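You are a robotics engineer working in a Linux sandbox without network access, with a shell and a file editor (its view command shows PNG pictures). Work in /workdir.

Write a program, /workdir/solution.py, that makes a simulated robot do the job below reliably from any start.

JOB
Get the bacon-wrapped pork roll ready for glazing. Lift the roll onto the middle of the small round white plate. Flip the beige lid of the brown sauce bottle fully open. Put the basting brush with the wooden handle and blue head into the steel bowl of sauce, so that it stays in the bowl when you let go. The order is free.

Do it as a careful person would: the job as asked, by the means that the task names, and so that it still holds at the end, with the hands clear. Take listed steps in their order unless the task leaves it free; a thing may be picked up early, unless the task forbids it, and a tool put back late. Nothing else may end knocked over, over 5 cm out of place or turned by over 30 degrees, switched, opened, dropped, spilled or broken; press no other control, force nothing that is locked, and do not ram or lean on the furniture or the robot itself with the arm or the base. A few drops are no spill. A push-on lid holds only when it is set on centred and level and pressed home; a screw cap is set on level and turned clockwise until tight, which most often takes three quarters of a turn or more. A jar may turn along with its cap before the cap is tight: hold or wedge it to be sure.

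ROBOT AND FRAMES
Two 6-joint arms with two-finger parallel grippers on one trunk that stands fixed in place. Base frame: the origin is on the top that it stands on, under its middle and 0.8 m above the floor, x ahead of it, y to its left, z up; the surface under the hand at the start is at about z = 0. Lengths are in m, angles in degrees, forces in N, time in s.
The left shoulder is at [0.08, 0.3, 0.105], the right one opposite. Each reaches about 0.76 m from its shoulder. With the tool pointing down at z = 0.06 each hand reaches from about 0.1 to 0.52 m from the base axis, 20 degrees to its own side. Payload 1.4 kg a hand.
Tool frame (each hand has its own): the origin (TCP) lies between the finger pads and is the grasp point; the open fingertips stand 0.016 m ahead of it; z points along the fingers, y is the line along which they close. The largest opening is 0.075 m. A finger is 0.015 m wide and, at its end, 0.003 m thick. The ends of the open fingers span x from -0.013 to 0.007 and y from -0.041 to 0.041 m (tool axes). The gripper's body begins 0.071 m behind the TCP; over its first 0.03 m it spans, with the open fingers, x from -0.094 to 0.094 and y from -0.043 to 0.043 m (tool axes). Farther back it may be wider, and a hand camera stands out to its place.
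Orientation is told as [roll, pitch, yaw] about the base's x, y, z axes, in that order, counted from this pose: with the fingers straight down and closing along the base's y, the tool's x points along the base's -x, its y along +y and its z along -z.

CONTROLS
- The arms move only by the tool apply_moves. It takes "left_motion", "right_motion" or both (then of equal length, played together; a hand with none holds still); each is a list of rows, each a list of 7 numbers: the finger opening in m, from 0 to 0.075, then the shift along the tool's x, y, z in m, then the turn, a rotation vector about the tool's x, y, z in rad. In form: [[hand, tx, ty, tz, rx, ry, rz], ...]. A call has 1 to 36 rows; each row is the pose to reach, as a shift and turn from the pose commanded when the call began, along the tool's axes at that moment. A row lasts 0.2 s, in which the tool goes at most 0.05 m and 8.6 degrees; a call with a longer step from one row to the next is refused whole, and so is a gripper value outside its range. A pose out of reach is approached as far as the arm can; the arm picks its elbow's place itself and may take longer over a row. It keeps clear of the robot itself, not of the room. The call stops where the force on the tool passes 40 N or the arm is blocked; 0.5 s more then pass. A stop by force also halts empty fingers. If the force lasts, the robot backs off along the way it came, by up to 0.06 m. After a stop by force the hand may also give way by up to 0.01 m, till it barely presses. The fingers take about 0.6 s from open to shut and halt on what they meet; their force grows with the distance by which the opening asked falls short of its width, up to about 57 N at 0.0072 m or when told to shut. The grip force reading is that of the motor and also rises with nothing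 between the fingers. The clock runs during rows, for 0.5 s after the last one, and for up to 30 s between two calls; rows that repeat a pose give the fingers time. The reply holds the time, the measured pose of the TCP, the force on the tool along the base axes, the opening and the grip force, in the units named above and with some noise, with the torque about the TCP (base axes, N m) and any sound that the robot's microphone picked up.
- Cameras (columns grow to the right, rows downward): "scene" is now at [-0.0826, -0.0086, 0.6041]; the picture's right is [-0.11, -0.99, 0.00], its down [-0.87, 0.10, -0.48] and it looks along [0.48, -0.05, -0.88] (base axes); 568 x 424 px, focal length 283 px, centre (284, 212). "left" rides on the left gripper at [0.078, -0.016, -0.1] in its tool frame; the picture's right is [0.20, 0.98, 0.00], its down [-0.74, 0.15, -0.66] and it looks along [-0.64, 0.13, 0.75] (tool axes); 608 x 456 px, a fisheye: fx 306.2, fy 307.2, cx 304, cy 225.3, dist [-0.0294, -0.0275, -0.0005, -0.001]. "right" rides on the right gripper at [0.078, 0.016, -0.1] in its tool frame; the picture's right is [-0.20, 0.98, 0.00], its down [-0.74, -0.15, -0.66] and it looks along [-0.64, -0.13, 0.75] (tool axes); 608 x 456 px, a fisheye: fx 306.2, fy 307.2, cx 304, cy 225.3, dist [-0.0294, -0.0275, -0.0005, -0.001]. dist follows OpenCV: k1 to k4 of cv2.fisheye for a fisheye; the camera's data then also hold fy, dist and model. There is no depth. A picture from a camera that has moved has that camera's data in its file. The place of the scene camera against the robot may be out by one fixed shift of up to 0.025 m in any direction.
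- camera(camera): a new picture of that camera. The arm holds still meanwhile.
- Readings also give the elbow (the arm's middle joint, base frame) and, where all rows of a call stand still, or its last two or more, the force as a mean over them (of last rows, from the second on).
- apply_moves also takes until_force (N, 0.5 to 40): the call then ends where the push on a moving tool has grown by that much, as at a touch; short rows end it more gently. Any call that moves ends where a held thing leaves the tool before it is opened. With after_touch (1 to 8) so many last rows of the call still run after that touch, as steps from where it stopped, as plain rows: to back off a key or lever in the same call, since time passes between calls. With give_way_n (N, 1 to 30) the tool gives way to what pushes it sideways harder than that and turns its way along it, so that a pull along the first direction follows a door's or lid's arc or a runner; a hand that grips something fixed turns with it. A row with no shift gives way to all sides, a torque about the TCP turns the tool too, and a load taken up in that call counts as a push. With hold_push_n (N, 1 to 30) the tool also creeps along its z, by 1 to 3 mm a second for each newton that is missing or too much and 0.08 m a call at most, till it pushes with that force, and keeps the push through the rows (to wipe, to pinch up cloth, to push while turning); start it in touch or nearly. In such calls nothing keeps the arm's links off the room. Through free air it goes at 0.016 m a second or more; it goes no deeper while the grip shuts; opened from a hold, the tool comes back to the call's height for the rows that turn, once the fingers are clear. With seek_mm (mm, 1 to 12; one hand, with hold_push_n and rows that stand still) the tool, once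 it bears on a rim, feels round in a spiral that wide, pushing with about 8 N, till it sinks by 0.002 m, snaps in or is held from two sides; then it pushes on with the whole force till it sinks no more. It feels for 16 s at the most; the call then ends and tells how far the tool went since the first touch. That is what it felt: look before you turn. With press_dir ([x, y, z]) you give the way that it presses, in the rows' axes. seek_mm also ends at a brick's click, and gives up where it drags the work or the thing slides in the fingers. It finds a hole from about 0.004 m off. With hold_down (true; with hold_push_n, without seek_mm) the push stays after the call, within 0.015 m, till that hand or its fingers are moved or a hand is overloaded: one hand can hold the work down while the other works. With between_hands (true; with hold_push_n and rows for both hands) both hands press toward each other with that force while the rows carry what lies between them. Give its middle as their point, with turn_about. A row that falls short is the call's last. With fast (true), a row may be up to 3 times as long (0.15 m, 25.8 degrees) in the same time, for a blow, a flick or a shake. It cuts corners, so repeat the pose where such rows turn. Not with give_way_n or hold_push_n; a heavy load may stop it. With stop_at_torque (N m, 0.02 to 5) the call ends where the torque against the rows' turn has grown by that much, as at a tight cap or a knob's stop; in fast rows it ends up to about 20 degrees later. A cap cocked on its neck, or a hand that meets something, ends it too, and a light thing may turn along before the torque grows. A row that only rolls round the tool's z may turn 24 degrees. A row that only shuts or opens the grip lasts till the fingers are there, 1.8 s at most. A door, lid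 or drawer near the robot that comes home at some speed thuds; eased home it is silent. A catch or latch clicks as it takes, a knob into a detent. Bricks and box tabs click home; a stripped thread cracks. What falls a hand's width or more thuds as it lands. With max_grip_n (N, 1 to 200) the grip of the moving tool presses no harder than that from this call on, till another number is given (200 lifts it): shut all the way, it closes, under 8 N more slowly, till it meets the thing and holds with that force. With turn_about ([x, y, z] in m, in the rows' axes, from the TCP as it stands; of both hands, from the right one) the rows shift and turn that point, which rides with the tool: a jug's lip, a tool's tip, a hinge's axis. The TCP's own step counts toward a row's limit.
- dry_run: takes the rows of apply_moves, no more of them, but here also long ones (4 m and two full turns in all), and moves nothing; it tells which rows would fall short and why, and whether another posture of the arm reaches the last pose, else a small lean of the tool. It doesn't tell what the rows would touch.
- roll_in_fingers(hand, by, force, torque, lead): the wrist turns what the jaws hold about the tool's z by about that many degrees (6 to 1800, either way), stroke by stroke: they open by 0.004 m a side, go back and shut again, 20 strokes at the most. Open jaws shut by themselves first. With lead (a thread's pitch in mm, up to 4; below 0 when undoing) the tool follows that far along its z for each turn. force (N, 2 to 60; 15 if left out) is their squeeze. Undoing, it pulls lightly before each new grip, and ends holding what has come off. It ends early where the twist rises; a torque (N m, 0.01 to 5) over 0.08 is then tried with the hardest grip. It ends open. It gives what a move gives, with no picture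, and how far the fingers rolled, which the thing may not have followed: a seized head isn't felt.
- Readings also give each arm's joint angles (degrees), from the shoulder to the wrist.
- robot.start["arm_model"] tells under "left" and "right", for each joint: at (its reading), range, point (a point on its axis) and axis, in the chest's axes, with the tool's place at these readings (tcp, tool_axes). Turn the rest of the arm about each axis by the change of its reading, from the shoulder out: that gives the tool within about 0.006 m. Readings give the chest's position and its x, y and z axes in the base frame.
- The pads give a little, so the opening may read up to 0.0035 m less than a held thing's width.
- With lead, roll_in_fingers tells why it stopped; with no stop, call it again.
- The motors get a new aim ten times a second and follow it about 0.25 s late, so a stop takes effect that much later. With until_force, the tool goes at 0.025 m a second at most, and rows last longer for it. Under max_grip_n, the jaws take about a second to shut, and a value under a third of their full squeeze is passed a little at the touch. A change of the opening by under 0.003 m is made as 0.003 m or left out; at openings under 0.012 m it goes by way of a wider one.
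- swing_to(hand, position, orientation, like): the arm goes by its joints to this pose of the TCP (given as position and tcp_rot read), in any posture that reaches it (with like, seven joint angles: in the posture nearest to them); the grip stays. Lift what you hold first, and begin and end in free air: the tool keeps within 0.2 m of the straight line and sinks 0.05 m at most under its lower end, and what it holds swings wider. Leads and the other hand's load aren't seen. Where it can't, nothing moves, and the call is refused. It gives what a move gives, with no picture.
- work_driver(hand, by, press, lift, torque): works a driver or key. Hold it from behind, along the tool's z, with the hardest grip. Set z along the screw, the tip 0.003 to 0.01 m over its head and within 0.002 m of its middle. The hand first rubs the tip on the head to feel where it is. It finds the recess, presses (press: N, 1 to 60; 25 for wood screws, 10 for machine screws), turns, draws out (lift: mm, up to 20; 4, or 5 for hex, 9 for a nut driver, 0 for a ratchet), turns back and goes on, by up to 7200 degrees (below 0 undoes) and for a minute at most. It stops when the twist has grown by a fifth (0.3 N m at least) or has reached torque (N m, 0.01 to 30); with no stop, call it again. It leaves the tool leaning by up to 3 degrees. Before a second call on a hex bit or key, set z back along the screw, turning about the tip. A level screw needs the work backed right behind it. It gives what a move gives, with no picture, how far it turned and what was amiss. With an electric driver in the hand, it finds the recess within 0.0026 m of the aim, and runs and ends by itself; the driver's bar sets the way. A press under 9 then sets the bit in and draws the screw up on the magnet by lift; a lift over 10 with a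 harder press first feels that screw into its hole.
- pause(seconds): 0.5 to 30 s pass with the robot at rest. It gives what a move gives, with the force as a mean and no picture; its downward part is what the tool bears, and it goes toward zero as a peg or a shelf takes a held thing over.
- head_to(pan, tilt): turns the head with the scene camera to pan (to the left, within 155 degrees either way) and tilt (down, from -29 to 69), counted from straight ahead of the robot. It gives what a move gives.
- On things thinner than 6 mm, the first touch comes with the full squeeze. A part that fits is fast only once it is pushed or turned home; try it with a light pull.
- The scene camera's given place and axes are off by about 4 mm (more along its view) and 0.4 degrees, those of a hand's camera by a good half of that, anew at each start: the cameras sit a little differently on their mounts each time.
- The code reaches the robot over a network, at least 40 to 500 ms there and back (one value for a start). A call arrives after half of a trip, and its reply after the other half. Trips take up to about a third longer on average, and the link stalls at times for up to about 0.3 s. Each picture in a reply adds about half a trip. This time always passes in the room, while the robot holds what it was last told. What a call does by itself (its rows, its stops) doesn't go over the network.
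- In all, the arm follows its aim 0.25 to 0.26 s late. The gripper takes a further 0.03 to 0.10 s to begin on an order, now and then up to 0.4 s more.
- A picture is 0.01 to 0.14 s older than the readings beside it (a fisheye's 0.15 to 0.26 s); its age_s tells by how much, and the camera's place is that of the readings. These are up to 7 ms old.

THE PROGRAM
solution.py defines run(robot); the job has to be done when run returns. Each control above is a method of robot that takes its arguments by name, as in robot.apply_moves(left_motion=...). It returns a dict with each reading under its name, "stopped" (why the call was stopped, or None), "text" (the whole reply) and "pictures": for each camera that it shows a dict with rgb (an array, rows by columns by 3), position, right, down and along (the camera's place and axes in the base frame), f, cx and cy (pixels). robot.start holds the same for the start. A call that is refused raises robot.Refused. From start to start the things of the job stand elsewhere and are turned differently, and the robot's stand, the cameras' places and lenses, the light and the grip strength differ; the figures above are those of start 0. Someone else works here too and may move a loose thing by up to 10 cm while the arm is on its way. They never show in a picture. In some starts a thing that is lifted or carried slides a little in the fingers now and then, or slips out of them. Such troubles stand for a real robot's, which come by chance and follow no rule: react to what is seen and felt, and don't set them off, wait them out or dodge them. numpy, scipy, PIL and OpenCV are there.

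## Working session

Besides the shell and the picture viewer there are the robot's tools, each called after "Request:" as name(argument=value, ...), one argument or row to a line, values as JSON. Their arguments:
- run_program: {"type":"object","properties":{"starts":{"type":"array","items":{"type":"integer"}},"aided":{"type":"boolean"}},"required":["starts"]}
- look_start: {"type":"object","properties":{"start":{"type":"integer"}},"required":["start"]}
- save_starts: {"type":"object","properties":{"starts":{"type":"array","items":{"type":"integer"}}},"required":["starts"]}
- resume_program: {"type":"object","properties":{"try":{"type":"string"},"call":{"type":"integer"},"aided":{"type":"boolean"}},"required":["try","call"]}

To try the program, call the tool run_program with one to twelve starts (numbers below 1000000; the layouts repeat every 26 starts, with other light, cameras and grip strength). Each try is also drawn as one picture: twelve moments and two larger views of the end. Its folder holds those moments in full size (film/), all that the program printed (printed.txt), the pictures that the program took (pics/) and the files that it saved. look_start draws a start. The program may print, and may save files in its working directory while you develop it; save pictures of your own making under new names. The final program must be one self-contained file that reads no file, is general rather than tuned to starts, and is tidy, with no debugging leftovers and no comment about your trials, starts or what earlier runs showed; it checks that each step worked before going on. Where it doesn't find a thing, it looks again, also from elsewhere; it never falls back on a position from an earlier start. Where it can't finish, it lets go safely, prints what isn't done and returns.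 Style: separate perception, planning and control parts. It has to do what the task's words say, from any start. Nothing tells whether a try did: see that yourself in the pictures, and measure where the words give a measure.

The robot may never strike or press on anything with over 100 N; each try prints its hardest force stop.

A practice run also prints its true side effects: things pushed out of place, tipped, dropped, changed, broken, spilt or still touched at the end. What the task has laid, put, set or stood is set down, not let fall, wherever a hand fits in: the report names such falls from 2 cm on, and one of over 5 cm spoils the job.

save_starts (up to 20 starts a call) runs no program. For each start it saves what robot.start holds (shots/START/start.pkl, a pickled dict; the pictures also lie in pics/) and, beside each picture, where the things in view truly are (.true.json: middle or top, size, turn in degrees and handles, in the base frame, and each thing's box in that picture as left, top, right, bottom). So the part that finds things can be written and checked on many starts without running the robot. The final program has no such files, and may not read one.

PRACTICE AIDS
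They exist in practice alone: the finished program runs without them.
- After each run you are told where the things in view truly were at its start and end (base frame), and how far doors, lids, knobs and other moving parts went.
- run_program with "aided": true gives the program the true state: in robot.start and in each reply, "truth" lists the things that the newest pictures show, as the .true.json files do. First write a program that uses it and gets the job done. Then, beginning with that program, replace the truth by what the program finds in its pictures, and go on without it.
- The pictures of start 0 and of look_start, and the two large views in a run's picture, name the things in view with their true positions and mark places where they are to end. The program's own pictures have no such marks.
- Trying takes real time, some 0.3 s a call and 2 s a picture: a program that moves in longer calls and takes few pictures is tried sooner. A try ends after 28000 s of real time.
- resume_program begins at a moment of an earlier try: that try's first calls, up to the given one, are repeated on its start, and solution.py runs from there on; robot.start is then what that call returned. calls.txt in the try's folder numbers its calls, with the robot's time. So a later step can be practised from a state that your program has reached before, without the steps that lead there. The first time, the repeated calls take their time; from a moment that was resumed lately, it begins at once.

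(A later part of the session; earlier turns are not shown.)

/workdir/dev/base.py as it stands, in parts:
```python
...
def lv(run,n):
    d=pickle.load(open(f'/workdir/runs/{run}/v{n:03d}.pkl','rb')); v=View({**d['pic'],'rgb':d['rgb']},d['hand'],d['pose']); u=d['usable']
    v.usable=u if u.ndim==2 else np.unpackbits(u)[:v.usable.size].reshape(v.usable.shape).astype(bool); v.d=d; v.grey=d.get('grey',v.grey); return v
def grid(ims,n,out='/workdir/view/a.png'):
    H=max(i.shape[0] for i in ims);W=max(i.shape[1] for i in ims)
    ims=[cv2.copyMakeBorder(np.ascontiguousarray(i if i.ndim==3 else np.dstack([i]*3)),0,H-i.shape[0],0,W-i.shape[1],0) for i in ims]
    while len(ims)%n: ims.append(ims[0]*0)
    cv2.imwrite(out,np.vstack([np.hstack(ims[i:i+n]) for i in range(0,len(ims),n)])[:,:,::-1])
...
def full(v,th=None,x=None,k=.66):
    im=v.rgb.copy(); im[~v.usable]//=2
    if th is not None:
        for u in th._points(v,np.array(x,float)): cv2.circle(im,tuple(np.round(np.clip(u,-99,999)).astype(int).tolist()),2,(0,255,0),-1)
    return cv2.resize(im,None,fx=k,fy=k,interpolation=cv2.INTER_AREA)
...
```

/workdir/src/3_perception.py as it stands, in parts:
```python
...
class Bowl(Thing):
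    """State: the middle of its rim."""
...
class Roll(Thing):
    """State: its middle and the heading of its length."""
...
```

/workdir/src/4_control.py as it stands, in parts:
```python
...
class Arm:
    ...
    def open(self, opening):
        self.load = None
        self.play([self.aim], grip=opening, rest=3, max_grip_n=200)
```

Request:
run_program(
  starts=[0],
  aided=true,
)

```text
start 0: the program ran to its end; ended at 208 s after 127 calls; force stops 0; side effects: none; picture: runs/016_start0/film.png
truly, at the start (base frame, m): bacon-wrapped pork roll middle [0.438, 0.284, 0.043]; side plate top [0.38, -0.02, 0.006], turned -90.0 degrees; sauce flip lid middle [0.239, 0.1, 0.191], turned to -0.0 degrees (shut 0.0, open 150.0); pastry brush middle [0.251, -0.171, 0.022], turned -92.0 degrees; steel sauce bowl middle [0.44, -0.185, 0.026], turned -90.0 degrees; clear zip bag middle [0.466, 0.287, 0.02], its own corners [[0.355, 0.435, 0.02], [0.329, 0.163, 0.02], [0.578, 0.139, 0.02], [0.604, 0.411, 0.02]], 100% lying open; pounded pork cutlet middle [0.376, -0.386, 0.007]; ham slice middle [0.487, -0.337, 0.003], its own corners [[0.437, -0.287, 0.003], [0.437, -0.387, 0.003], [0.537, -0.387, 0.003], [0.537, -0.287, 0.003]], 100% lying open; white prep tray middle [0.485, -0.39, 0.008], turned -90.0 degrees; tongs middle [0.268, -0.386, 0.015], turned -90.0 degrees; slab of sliced bacon middle [0.354, 0.474, 0.026]; shaker flap middle [0.539, 0.442, 0.167], turned to 62.0 degrees (shut 0.0, open 130.0); black sifter cap middle [0.542, 0.448, 0.145], turned -90.0 degrees; barbecue rub shaker middle [0.542, 0.448, 0.086], turned -90.0 degrees; Swiss cheese slice middle [0.487, -0.445, 0.003], its own corners [[0.442, -0.4, 0.003],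 [0.442, -0.49, 0.003], [0.532, -0.49, 0.003], [0.532, -0.4, 0.003]], 100% lying open; bamboo cutting board middle [0.59, 0.287, 0.01], turned -92.0 degrees
truly, at the end (base frame, m): bacon-wrapped pork roll middle [0.371, -0.018, 0.029]; side plate top [0.38, -0.02, 0.006], turned -90.0 degrees; sauce flip lid middle [0.282, 0.1, 0.195], turned to 150.0 degrees (shut 0.0, open 150.0); pastry brush middle [0.447, -0.132, 0.057], turned -100.0 degrees; steel sauce bowl middle [0.44, -0.185, 0.026], turned -89.0 degrees; tongs middle [0.268, -0.386, 0.015], turned -90.0 degrees; barbecue sauce bottle middle [0.24, 0.1, 0.093], turned -89.0 degrees; pounded pork cutlet middle [0.376, -0.386, 0.007]; slab of sliced bacon middle [0.354, 0.474, 0.026]; clear zip bag middle [0.465, 0.286, 0.02], its own corners [[0.355, 0.436, 0.02], [0.326, 0.164, 0.02], [0.574, 0.137, 0.02], [0.604, 0.409, 0.02]], 100% lying open; bacon wrapper middle [0.346, 0.498, 0.018], its own corners [[0.187, 0.54, 0.023], [0.229, 0.368, 0.0], [0.525, 0.465, 0.02], [0.382, 0.596, 0.07]], 99% lying open; black sifter cap middle [0.542, 0.448, 0.145], turned -90.0 degrees; ham slice middle [0.487, -0.337, 0.003], its own corners [[0.437, -0.287, 0.003], [0.437, -0.387, 0.003], [0.537, -0.387, 0.003], [0.537, -0.287, 0.003]], 100% lying open; white prep tray middle [0.485, -0.39, 0.008], turned -90.0 degrees; barbecue rub shaker middle [0.542, 0.448, 0.086], turned -90.0 degrees; Swiss cheese slice middle [0.487, -0.445, 0.003], its own corners [[0.442, -0.4, 0.003], [0.442, -0.49, 0.003], [0.532, -0.49, 0.003], [0.532, -0.4, 0.003]], 100% lying open
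truly, parts that move: sauce flip lid turns from 0 (shut) to 150 (open) degrees: -0 at the start, -0 to 150 on the way, 150 at the end; shaker flap turns from 0 (shut) to 130 (open) degrees: 62 at the start, 62 to 62 on the way, 62 at the end
All three steps are done.
```

```bash
cd /workdir && cat runs/016_start0/log.txt | cut -c1-210
```

```text
   solve 0.48 33 [-0.4  0.3 -0.3  3.4  0.3  1.3 -2.2 -1.  -0.7] [-0.   0.7  0.2  3.3  1.4 -6.5  1.3  0.7  3.7]
   detect plate v12 right [ 0.3677 -0.0221  0.0182] 0.77 T [0.38, -0.02, 0.006] -90.0  
   detect bowl v12 right [ 0.4277 -0.1921  0.0513] 0.88 T [0.44, -0.185, 0.026] -90.0 0 
   detect roll v12 right [ 0.4232  0.284   0.0424 99.1498] 0.85 T [0.438, 0.284, 0.043]   
   detect brush v12 right [  0.2389  -0.1752   0.0236 268.5071   8.3196] 0.91 T [0.251, -0.171, 0.022] -92.0 11 
   detect bottle v12 right [0.2293 0.0995 0.1872] 0.73 T [0.239, 0.1, 0.191]   -0.0
   detect plate v13 scene [ 0.3957 -0.0079  0.0306] 1.0 T [0.38, -0.02, 0.006] -90.0  
   detect bowl v13 scene [ 0.4556 -0.1733  0.0641] 0.94 T [0.44, -0.185, 0.026] -90.0 0 
   detect roll v13 scene [ 0.4572  0.2927  0.0518 99.1975] 0.93 T [0.438, 0.284, 0.043]   
   detect brush v13 scene [  0.2715  -0.159    0.0245 262.4897  17.7977] 0.99 T [0.251, -0.171, 0.022] -92.0 11 
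   detect bottle v13 scene [0.2601 0.1118 0.1921] 0.84 T [0.239, 0.1, 0.191]   -0.0
   align_scene [-0.0373 -0.0143 -0.0005]
   set_clutter 16
   plan_grasp left (180, 75, 0) 0.075
#30 l t48 cpu6.5 go<inspect n5 aim [0.373 0.286 0.129] err [-1.2  0.3  0. ] F [0.9, 0.9, 2.1] w 0.075 
   detect roll v16 left [  0.4273   0.2848   0.0401 100.3171] 0.88 T [0.438, 0.284, 0.043]   
   observe roll True [  0.4273   0.2848   0.0401 100.3171]
#32 l t51 cpu0.3 go<pick_up n11 aim [0.424 0.303 0.109] err [ 0.5 -0.1  0.7] F [-4.2, -0.9, -1.8] w 0.075 
   detect roll v17 left [ 0.4214  0.2912  0.0564 98.8817] 0.88 T [0.438, 0.284, 0.043]   
   observe roll True [ 0.4216  0.2868  0.0447 97.7645]
#34 l t52 cpu0.3 pick_up<carry n1 aim [0.42  0.301 0.099] err [-0.7  0.7 -0.8] F [3.7, 0.4, 1.5] w 0.075 
#35 l t55 cpu0.0 feel<pick_up n11 aim [0.422 0.287 0.046] err [-0.6 -0.2  1. ] F [-1.1, 1.2, 0.3] w 0.075 
#36 l t59 cpu0.0 shut<pick_up n1 aim [0.422 0.287 0.046] err [0.8 0.1 0.7] F [-2.0, 0.1, 0.1] w 0.0524 
#37 l t60 cpu0.0 pick_up<carry n2 aim [0.422 0.287 0.076] err [-1.6 -0.3 -2.3] F [0.8, 0.3, -4.1] w 0.0495 
   load v18 [2.3 3.7 5.4] change [1.9 4.5 3.7] 7.9 [  0.4235   0.2879   0.0676 105.5806] T [0.433, 0.284, 0.067]   
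   plan_drop 110
#40 l t66 cpu0.5 go<set_down n22 aim [ 0.388 -0.033  0.08 ] err [-1.4 -0.4 -0.5] F [-0.7, 0.3, -2.7] w 0.0492 
   load v20 [-2.5  6.2 10.1] change [-4.8  2.4  4.8] 4.2 [  0.3934  -0.0371   0.0703 113.7447] T [0.398, -0.035, 0.069]   
   detect plate v20 left [ 0.3689 -0.0211  0.0246] 0.78 T [0.38, -0.02, 0.006] -90.0  
   observe plate True [ 0.3689 -0.0211  0.0246]
#42 l t68 cpu0.1 set_down<carry n5 aim [ 0.362 -0.017  0.061] err [-1.9  1.7 -1.4] F [2.3, -3.9, -1.6] w 0.0492 
   load v21 [-2.2  7.1  9.4] change [ 0.4  0.9 -0.7] 1.0 [  0.3678  -0.0185   0.0506 110.9685] T [0.372, -0.016, 0.049]   
#44 l t69 cpu0.1 settle<set_down n1 aim [ 0.363 -0.019  0.062] err [-0.8  1.6 -0.5] F [0.6, -0.8, -1.4] w 0.0492 
#45 l t70 cpu0.0 settle<set_down n1 aim [ 0.362 -0.019  0.061] err [-0.9  1.3 -0.6] F [1.4, -1.3, -1.1] w 0.0492 
#46 l t71 cpu0.0 feel<set_down n5 aim [ 0.36  -0.016  0.046] err [0. 0. 0.] F [0.4, 0.0, -4.0] w 0.0492 stopped in row 4 (left hand): the force on the tool changed by as much as was asked; the commanded pose no
#47 l t73 cpu0.0 open<set_down n1 aim [ 0.36  -0.016  0.046] err [ 0.8 -1.   0.8] F [-0.3, -0.2, -0.7] w 0.075 
#48 l t75 cpu0.0 back_out<set_down n4 aim [ 0.359 -0.002  0.104] err [ 1.7 -2.5  1.2] F [0.0, 0.0, -1.2] w 0.075 
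   detect roll v22 left [ 0.3604 -0.0173  0.0342 99.1282] 0.65 T [0.371, -0.018, 0.029]   
   observe roll True [ 0.3604 -0.0173  0.0342 99.1282]
#50 l t76 cpu0.3 go<inspect n3 aim [0.365 0.029 0.111] err [ 1.  -1.5  1.7] F [4.1, -2.7, 2.4] w 0.075 
   detect plate v23 left [ 0.3695 -0.0213  0.0244] 0.89 T [0.38, -0.02, 0.006] -90.0  
   observe plate True [ 0.3693 -0.0213  0.0245]
   detect roll v23 left [ 0.3587 -0.0221  0.0308 98.0225] 0.72 T [0.371, -0.018, 0.029]   
   observe roll True [ 0.3602 -0.0189  0.0372 98.2492]
   verify True 0.0094
#52 l t81 cpu0.3 go<withdraw n15 aim [0.27 0.32 0.26] err [ 2.9 -1.2 -0.2] F [0.2, -0.3, -1.1] w 0.075 
   plan_grasp right (180, 80, 0.033) 0.045
#54 r t84 cpu0.8 go<inspect n7 aim [ 0.189 -0.171  0.11 ] err [-2.5 -3.2  0.1] F [-0.1, 0.8, 1.7] w 0.075 
   detect brush v25 right [  0.2354  -0.1753   0.0248 267.029   10.7572] 0.99 T [0.251, -0.171, 0.022] -92.0 11 
   observe brush True [  0.2354  -0.1753   0.0248 267.029   10.7572]
#56 r t88 cpu0.5 go<pick_up n15 aim [ 0.237 -0.142  0.099] err [-1.3 -2.5 -1.6] F [-0.2, 0.4, 0.2] w 0.0451 
   detect brush v26 right [  0.2365  -0.1754   0.0221 268.2126  10.7114] 0.95 T [0.251, -0.171, 0.022] -92.0 11 
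   observe brush True [  0.2361  -0.1757   0.0246 268.0673  10.334 ]
#58 r t90 cpu0.5 pick_up<carry n1 aim [ 0.237 -0.143  0.084] err [-1.8 -2.8 -0.9] F [0.2, 0.0, 1.5] w 0.0451 
#59 r t92 cpu0.0 feel<pick_up n10 aim [ 0.237 -0.143  0.038] err [-2.2 -2.6  0.1] F [-0.3, 0.0, 1.2] w 0.0451 
#60 r t94 cpu0.0 feel<pick_up n3 aim [ 0.237 -0.143  0.024] err [-2.2 -2.6 -0.4] F [-0.1, -0.8, 0.9] w 0.0451 
#61 r t97 cpu0.0 shut<pick_up n1 aim [ 0.237 -0.143  0.024] err [-1.7 -2.4 -0.9] F [0.2, 0.6, 1.3] w 0.0161 
#62 r t98 cpu0.0 pick_up<carry n3 aim [ 0.237 -0.143  0.069] err [-1.2 -1.8 -3.5] F [1.3, 0.1, -2.2] w 0.0161 
   load v27 [30.7 -0.9  2.3] change [0.6 0.7 3.6] 1.2 [  0.2359  -0.1757   0.0633 -90.8895   9.4344] T [0.25, -0.171, 0.064] -91.0 9 
   detect plate v28 scene [ 0.3589 -0.0222  0.0296] 0.57 T [0.38, -0.02, 0.006] -90.0  
   detect bowl v28 scene [ 0.3158 -0.3504  0.0545] 0.61 T [0.44, -0.185, 0.026] -90.0 0 
   detect roll v28 scene [ 0.3674 -0.0229  0.019  98.4399] 0.71 T [0.371, -0.018, 0.029]   
   plan_drop 260
#65 r t104 cpu0.7 go<set_down n18 aim [ 0.336 -0.332  0.1  ] err [-2.6 -2.3 -0.8] F [-3.8, 1.6, -2.2] w 0.0161 
   load v29 [30.6 -0.9  2.9] change [-0.   0.   0.6] 0.3 [   0.3292   -0.3622    0.0877 -100.1916   -7.5933] T [0.342, -0.356, 0.091] -100.0 7 
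   detect bowl v29 right [ 0.4523 -0.3555  0.0356] 0.62 T [0.44, -0.185, 0.026] -90.0 0 
   observe bowl True [ 0.4523 -0.3555  0.0356]
   plan_drop 260
#67 r t107 cpu0.3 go<set_down n10 aim [ 0.473 -0.337  0.082] err [-1.6 -2.4 -0.3] F [-4.5, -0.1, -2.1] w 0.0161 
   load v30 [30.5 -0.8  2.5] change [-0.2  0.2 -0.4] 1.2 [  0.467   -0.3677   0.0703 -99.478   -8.6892] T [0.48, -0.362, 0.075] -100.0 7 
   detect bowl v30 right [ 0.4287 -0.206   0.0579] 0.95 T [0.44, -0.185, 0.026] -90.0 0 
   observe bowl True [ 0.4287 -0.206   0.0579]
   plan_drop 260
#69 r t111 cpu0.3 go<set_down n14 aim [ 0.449 -0.186  0.103] err [-2.6 -1.  -3. ] F [3.8, 1.2, 1.1] w 0.0161 
   load v31 [30.7  0.1  1.4] change [ 0.2  0.9 -1.1] 3.5 [   0.441    -0.2161    0.0904 -100.1486  -11.3064] T [0.454, -0.21, 0.09] -100.0 9 
   detect bowl v31 right [ 0.4269 -0.1932  0.0524] 0.85 T [0.44, -0.185, 0.026] -90.0 0 
   observe bowl True [ 0.4265 -0.1936  0.0522]
#71 r t114 cpu0.1 set_down<carry n13 aim [ 0.442 -0.112  0.081] err [-3.  -3.4 -2.4] F [4.3, 1.6, 2.6] w 0.0161 
   load v32 [30.9 -0.4  3.2] change [ 0.2 -0.5  1.8] 3.2 [   0.4339   -0.1392    0.0594 -101.6168  -25.4177] T [0.445, -0.132, 0.06] -100.0 25 
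#73 r t116 cpu0.1 settle<set_down n1 aim [ 0.443 -0.11   0.086] err [-1.5 -2.7 -1.7] F [-3.9, -0.6, -0.9] w 0.0161 
#74 r t117 cpu0.0 settle<set_down n1 aim [ 0.442 -0.111  0.086] err [-1.5 -2.7 -2.8] F [2.4, 0.5, 1.0] w 0.0161 
#75 r t118 cpu0.0 feel<set_down n3 aim [ 0.438 -0.117  0.082] err [0. 0. 0.] F [-3.7, -1.6, -2.3] w 0.0161 stopped in row 3 (right hand): the force on the tool changed by as much as was asked; the commanded pos
#76 r t119 cpu0.0 open<set_down n1 aim [ 0.438 -0.117  0.082] err [ 0.9 -1.   0.6] F [-3.6, -1.5, -1.5] w 0.0421 
#77 r t121 cpu0.0 back_out<set_down n4 aim [ 0.433 -0.151  0.131] err [ 1.5 -1.3 -1.5] F [5.5, 0.7, 0.9] w 0.0421 
   detect brush v33 right [   0.4361   -0.14      0.0579 -101.0703  -21.194 ] 0.92 T [0.447, -0.132, 0.057] -100.0 24 
   observe brush True [   0.4361   -0.14      0.0579 -101.0703  -21.194 ]
#79 r t124 cpu0.5 go<inspect n9 aim [ 0.379 -0.208  0.139] err [ 1.2 -0.5 -1.5] F [0.5, -1.2, -0.1] w 0.0421 
   detect bowl v34 right [ 0.4261 -0.1928  0.0522] 0.93 T [0.44, -0.185, 0.026] -89.0 0 
   observe bowl True [ 0.4266 -0.1929  0.0519]
   detect brush v34 right [   0.4344   -0.1385    0.0567 -100.0558  -24.0621] 0.76 T [0.447, -0.132, 0.057] -100.0 24 
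   observe brush True [   0.4369   -0.1376    0.0547 -100.8854  -22.9701]
   verify True 0.0562
#81 r t127 cpu0.7 go<withdraw n6 aim [ 0.27 -0.32  0.26] err [ 1.2 -1.3 -1.2] F [0.9, 0.7, -0.7] w 0.0421 
   detect brush v35 scene [  0.4237  -0.133    0.0688 256.0778 -20.9079] 0.76 T [0.447, -0.132, 0.057] -100.0 24 
#84 l t131 cpu1.3 go<inspect n7 aim [0.184 0.153 0.258] err [ 0.   0.7 -0. ] F [0.8, 0.1, 1.9] w 0.075 
   detect bottle v37 left [0.2303 0.104  0.1916] 0.78 T [0.239, 0.1, 0.191]   -0.0
   observe bottle True [0.2303 0.104  0.1916]
#86 l t133 cpu0.1 go<withdraw n7 aim [0.27 0.32 0.26] err [ 3.7 -1.2  1. ] F [-0.8, 0.0, -4.0] w 0.075 
#87 r t136 cpu0.2 go<inspect n11 aim [0.203 0.039 0.262] err [-0.6 -2.9  0. ] F [-0.3, -2.7, -2.9] w 0.0421 
   detect bottle v38 right [0.2291 0.0947 0.1898] 0.83 T [0.239, 0.1, 0.191]   -0.0
   observe bottle True [0.2291 0.0947 0.1898]
#89 r t140 cpu0.1 go<withdraw n11 aim [ 0.27 -0.32  0.26] err [ 1.5 -3.  -1.6] F [-1.2, 0.4, -1.4] w 0.0421 
   find_tab True 178.0
#90 l t142 cpu0.9 go<inspect n7 aim [0.184 0.149 0.261] err [0.  0.7 0.9] F [-0.3, 0.9, 0.8] w 0.075 
   detect bottle v39 left [0.23   0.1041 0.1917] 0.8 T [0.239, 0.1, 0.191]   -0.0
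   observe bottle True [0.23   0.1041 0.1917]
#92 l t145 cpu0.3 go<hold_bottle n8 aim [0.221 0.156 0.143] err [ 2.  -1.2  1.1] F [-0.5, -1.0, -0.5] w 0.075 
#93 r t149 cpu0.0 shut<hold_bottle n1 aim [ 0.27 -0.32  0.26] err [ 0.3 -2.3 -2.1] F [0.1, -0.1, 0.3] w 0.0005 
#94 r t154 cpu0.0 go<hold_bottle n20 aim [0.187 0.032 0.23 ] err [ 0.3 -2.6 -3.6] F [-1.3, -2.2, -0.8] w 0.0005 
   detect bottle v40 right [0.2305 0.0925 0.1913] 0.85 T [0.239, 0.1, 0.191]   -0.0
   observe bottle True [0.2305 0.0925 0.1913]
#96 l t155 cpu0.1 settle<hold_bottle n1 aim [0.219 0.157 0.142] err [ 2.3 -1.9  0.3] F [-1.5, -0.6, -1.3] w 0.075 
#97 l t156 cpu0.0 settle<hold_bottle n1 aim [0.219 0.158 0.143] err [ 3.3 -0.9  0.2] F [-1.9, -2.8, -1.9] w 0.075 
#98 l t160 cpu0.0 feel<hold_bottle n12 aim [0.228 0.103 0.13 ] err [ 1.9 -1.4  1.2] F [-1.1, 1.1, 0.0] w 0.075 
#99 l t162 cpu0.0 shut<hold_bottle n1 aim [0.228 0.103 0.13 ] err [ 2.7 -1.6  1.8] F [1.7, 0.4, -0.1] w 0.0607 
   hold_bottle left -80 -0.22 80 2
   detect bottle v41 right [0.2305 0.0912 0.1913] 0.87 T [0.239, 0.1, 0.191]   -0.0
   observe bottle True [0.2305 0.0913 0.1914]
   find_lid True 0.0
#101 l t164 cpu0.2 press<snap_lid n3 aim [0.226 0.106 0.119] err [ 4.9 -4.9 12. ] F [-0.3, 1.8, 6.6] w 0.0607 
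#102 r t165 cpu0.0 snap_lid<open_lid n4 aim [0.193 0.048 0.187] err [ 0.7 -1.6 -0.8] F [-1.1, -0.1, 3.0] w 0.0005 
   detect bottle v42 right [0.2304 0.0894 0.1902] 0.8 T [0.239, 0.1, 0.191]   -0.0
   observe bottle True [0.23   0.093  0.1905]
#104 r t166 cpu0.1 snap_lid<open_lid n1 aim [0.193 0.05  0.186] err [ 0.7 -2.2 -1. ] F [-0.5, 0.0, 2.3] w 0.0005 
#105 r t167 cpu0.0 settle<snap_lid n1 aim [0.192 0.052 0.187] err [-0.3 -2.7 -1.5] F [0.4, -2.4, -0.1] w 0.0005 
#106 r t168 cpu0.0 settle<snap_lid n1 aim [0.193 0.053 0.188] err [-0.3 -2.6 -1.2] F [0.2, -2.9, 0.5] w 0.0005 
#107 r t170 cpu0.0 snap_lid<open_lid n7 aim [0.201 0.087 0.188] err [-0.7 -1.8 -1. ] F [0.3, -3.0, 0.0] w 0.0005 
#108 r t172 cpu0.0 press<snap_lid n4 aim [0.205 0.085 0.204] err [ -3.   -0.7 -14.6] F [-0.4, -3.1, -2.7] w 0.0002 
#109 r t173 cpu0.0 press<snap_lid n2 aim [0.206 0.085 0.212] err [ -3.3  -0.9 -21.9] F [-1.4, -0.6, -7.1] w 0.0 
#110 r t174 cpu0.0 press<snap_lid n2 aim [0.206 0.085 0.219] err [ -3.4  -0.6 -28.1] F [-1.7, -2.1, -3.6] w 0.0 
#111 r t176 cpu0.0 press<snap_lid n2 aim [0.207 0.085 0.225] err [ -3.8   0.3 -33.7] F [-1.0, -2.6, -7.0] w 0.0 
#112 r t177 cpu0.0 press<snap_lid n2 aim [0.207 0.084 0.232] err [ -3.6   0.3 -39. ] F [-0.6, -2.5, -9.1] w 0.0002 
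#113 r t178 cpu0.0 press<snap_lid n2 aim [0.207 0.083 0.238] err [ -3.5   1.3 -45.4] F [-2.9, -4.7, -6.0] w 0.0002 
#114 r t179 cpu0.0 press<snap_lid n2 aim [0.207 0.082 0.247] err [-1.3 -0.2 -5.6] F [0.7, 0.5, -3.7] w 0.0005 
#115 l t181 cpu0.0 snap_lid<open_lid n3 aim [0.228 0.103 0.13 ] err [ 2.7 -1.9  1.9] F [1.1, 1.3, 1.8] w 0.0607 
#116 r t183 cpu0.0 snap_lid<open_lid n6 aim [0.187 0.021 0.228] err [ 1.2 -1.6  1.4] F [0.4, 2.6, 0.4] w 0.0005 
   detect bottle v43 right [0.2306 0.0898 0.1914] 0.85 T [0.247, 0.1, 0.204]   42.7
   observe bottle True [0.2302 0.0924 0.1904]
   find_lid True 44.0
#119 r t192 cpu0.2 open_lid<attempt n38 aim [0.281 0.078 0.205] err [-1.9 -0.9  7.3] F [-1.9, 0.0, -0.3] w 0.0005 
#120 r t196 cpu0.0 open_lid<attempt n13 aim [0.187 0.02  0.228] err [-0.6 -1.9 -1.8] F [0.7, 2.7, 0.8] w 0.0005 
   detect bottle v44 right [0.2298 0.0905 0.1921] 0.86 T [0.282, 0.1, 0.195]   150.0
   observe bottle True [0.2302 0.0909 0.1916]
   find_lid True 150.0
#122 l t198 cpu0.2 open<open_lid n1 aim [0.228 0.103 0.13 ] err [ 2.4 -1.7  2.4] F [1.6, 0.3, 1.2] w 0.0747 
#123 l t199 cpu0.0 back_out<open_lid n5 aim [0.219 0.161 0.143] err [ 2.4 -1.3  0. ] F [-1.2, 0.0, -1.1] w 0.0747 
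   detect bottle v45 right [0.2295 0.0922 0.1915] 0.81 T [0.282, 0.1, 0.195]   150.0
   observe bottle True [0.2297 0.0917 0.1917]
   find_lid True 150.0
#125 l t204 cpu0.2 go<withdraw n15 aim [0.27 0.32 0.26] err [ 4.  -0.9  0.4] F [0.1, 0.7, -0.2] w 0.0747 
#126 r t208 cpu0.0 go<withdraw n20 aim [ 0.27 -0.32  0.26] err [ 1.8 -3.1 -1.7] F [-0.7, -0.4, -3.2] w 0.0005 
```

View /workdir/runs/016_start0/film.png

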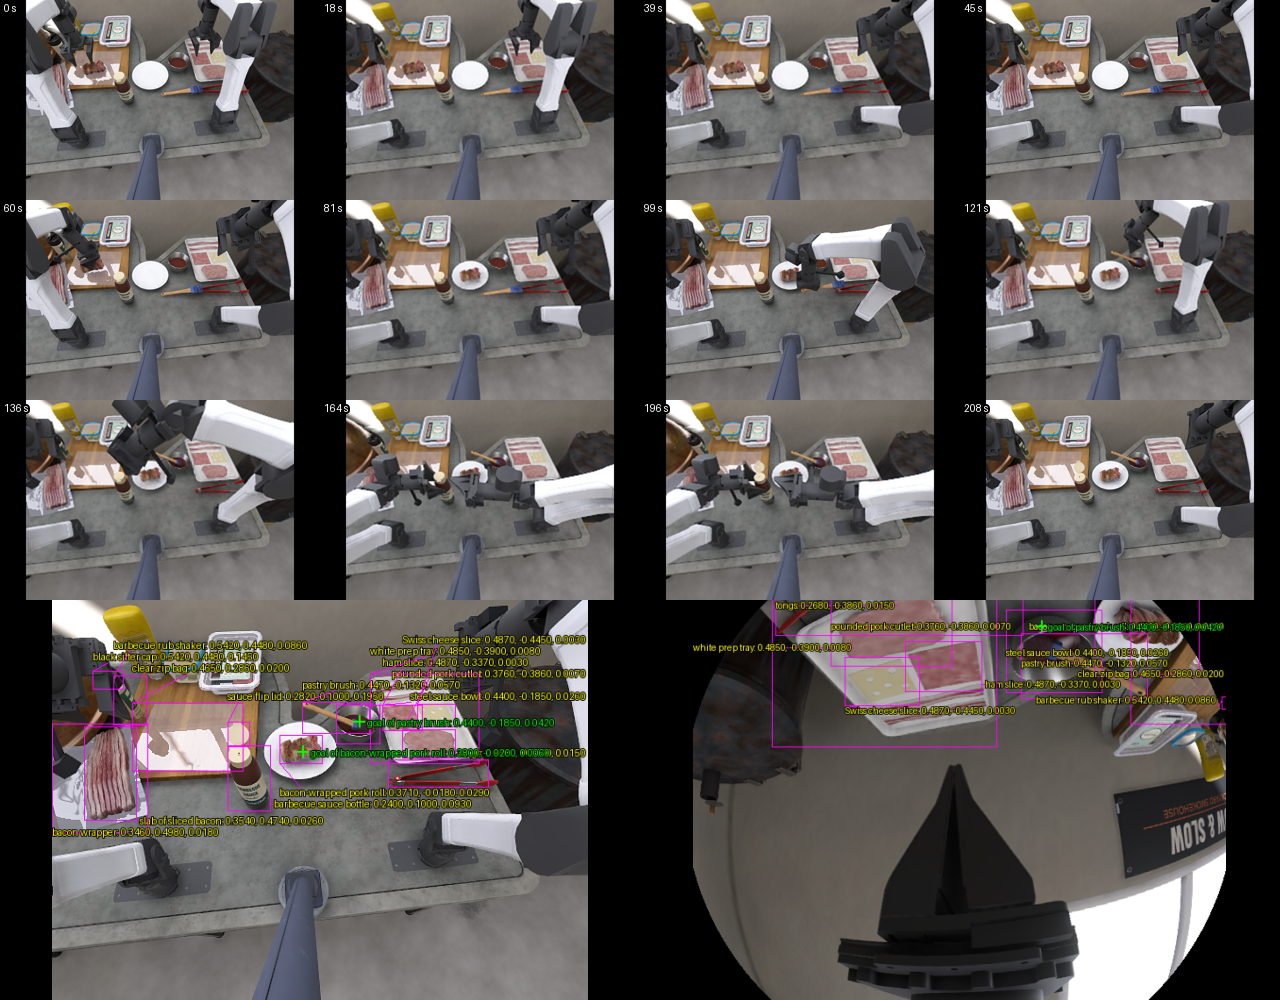

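```bash
cd /workdir && cat > dev/t10.py <<'E'
exec(open('/workdir/dev/base.py').read())
r='016_start0'; R=Roll(); B=Bowl()
grid([full(lv(r,18),R,[0.4235,0.2879,0.0676,105.58]),full(lv(r,21),R,[0.3678,-0.0185,0.0506,110.97]),full(lv(r,23),R,[0.3602,-0.0189,0.0372,98.25]),
 full(lv(r,28),B,[0.3158,-0.3504,0.0545]),full(lv(r,29),B,[0.4523,-0.3555,0.0356]),full(lv(r,31),B,[0.4269,-0.1932,0.0524])],3)
E
python3 dev/t10.py
```

```text
(no output)
```

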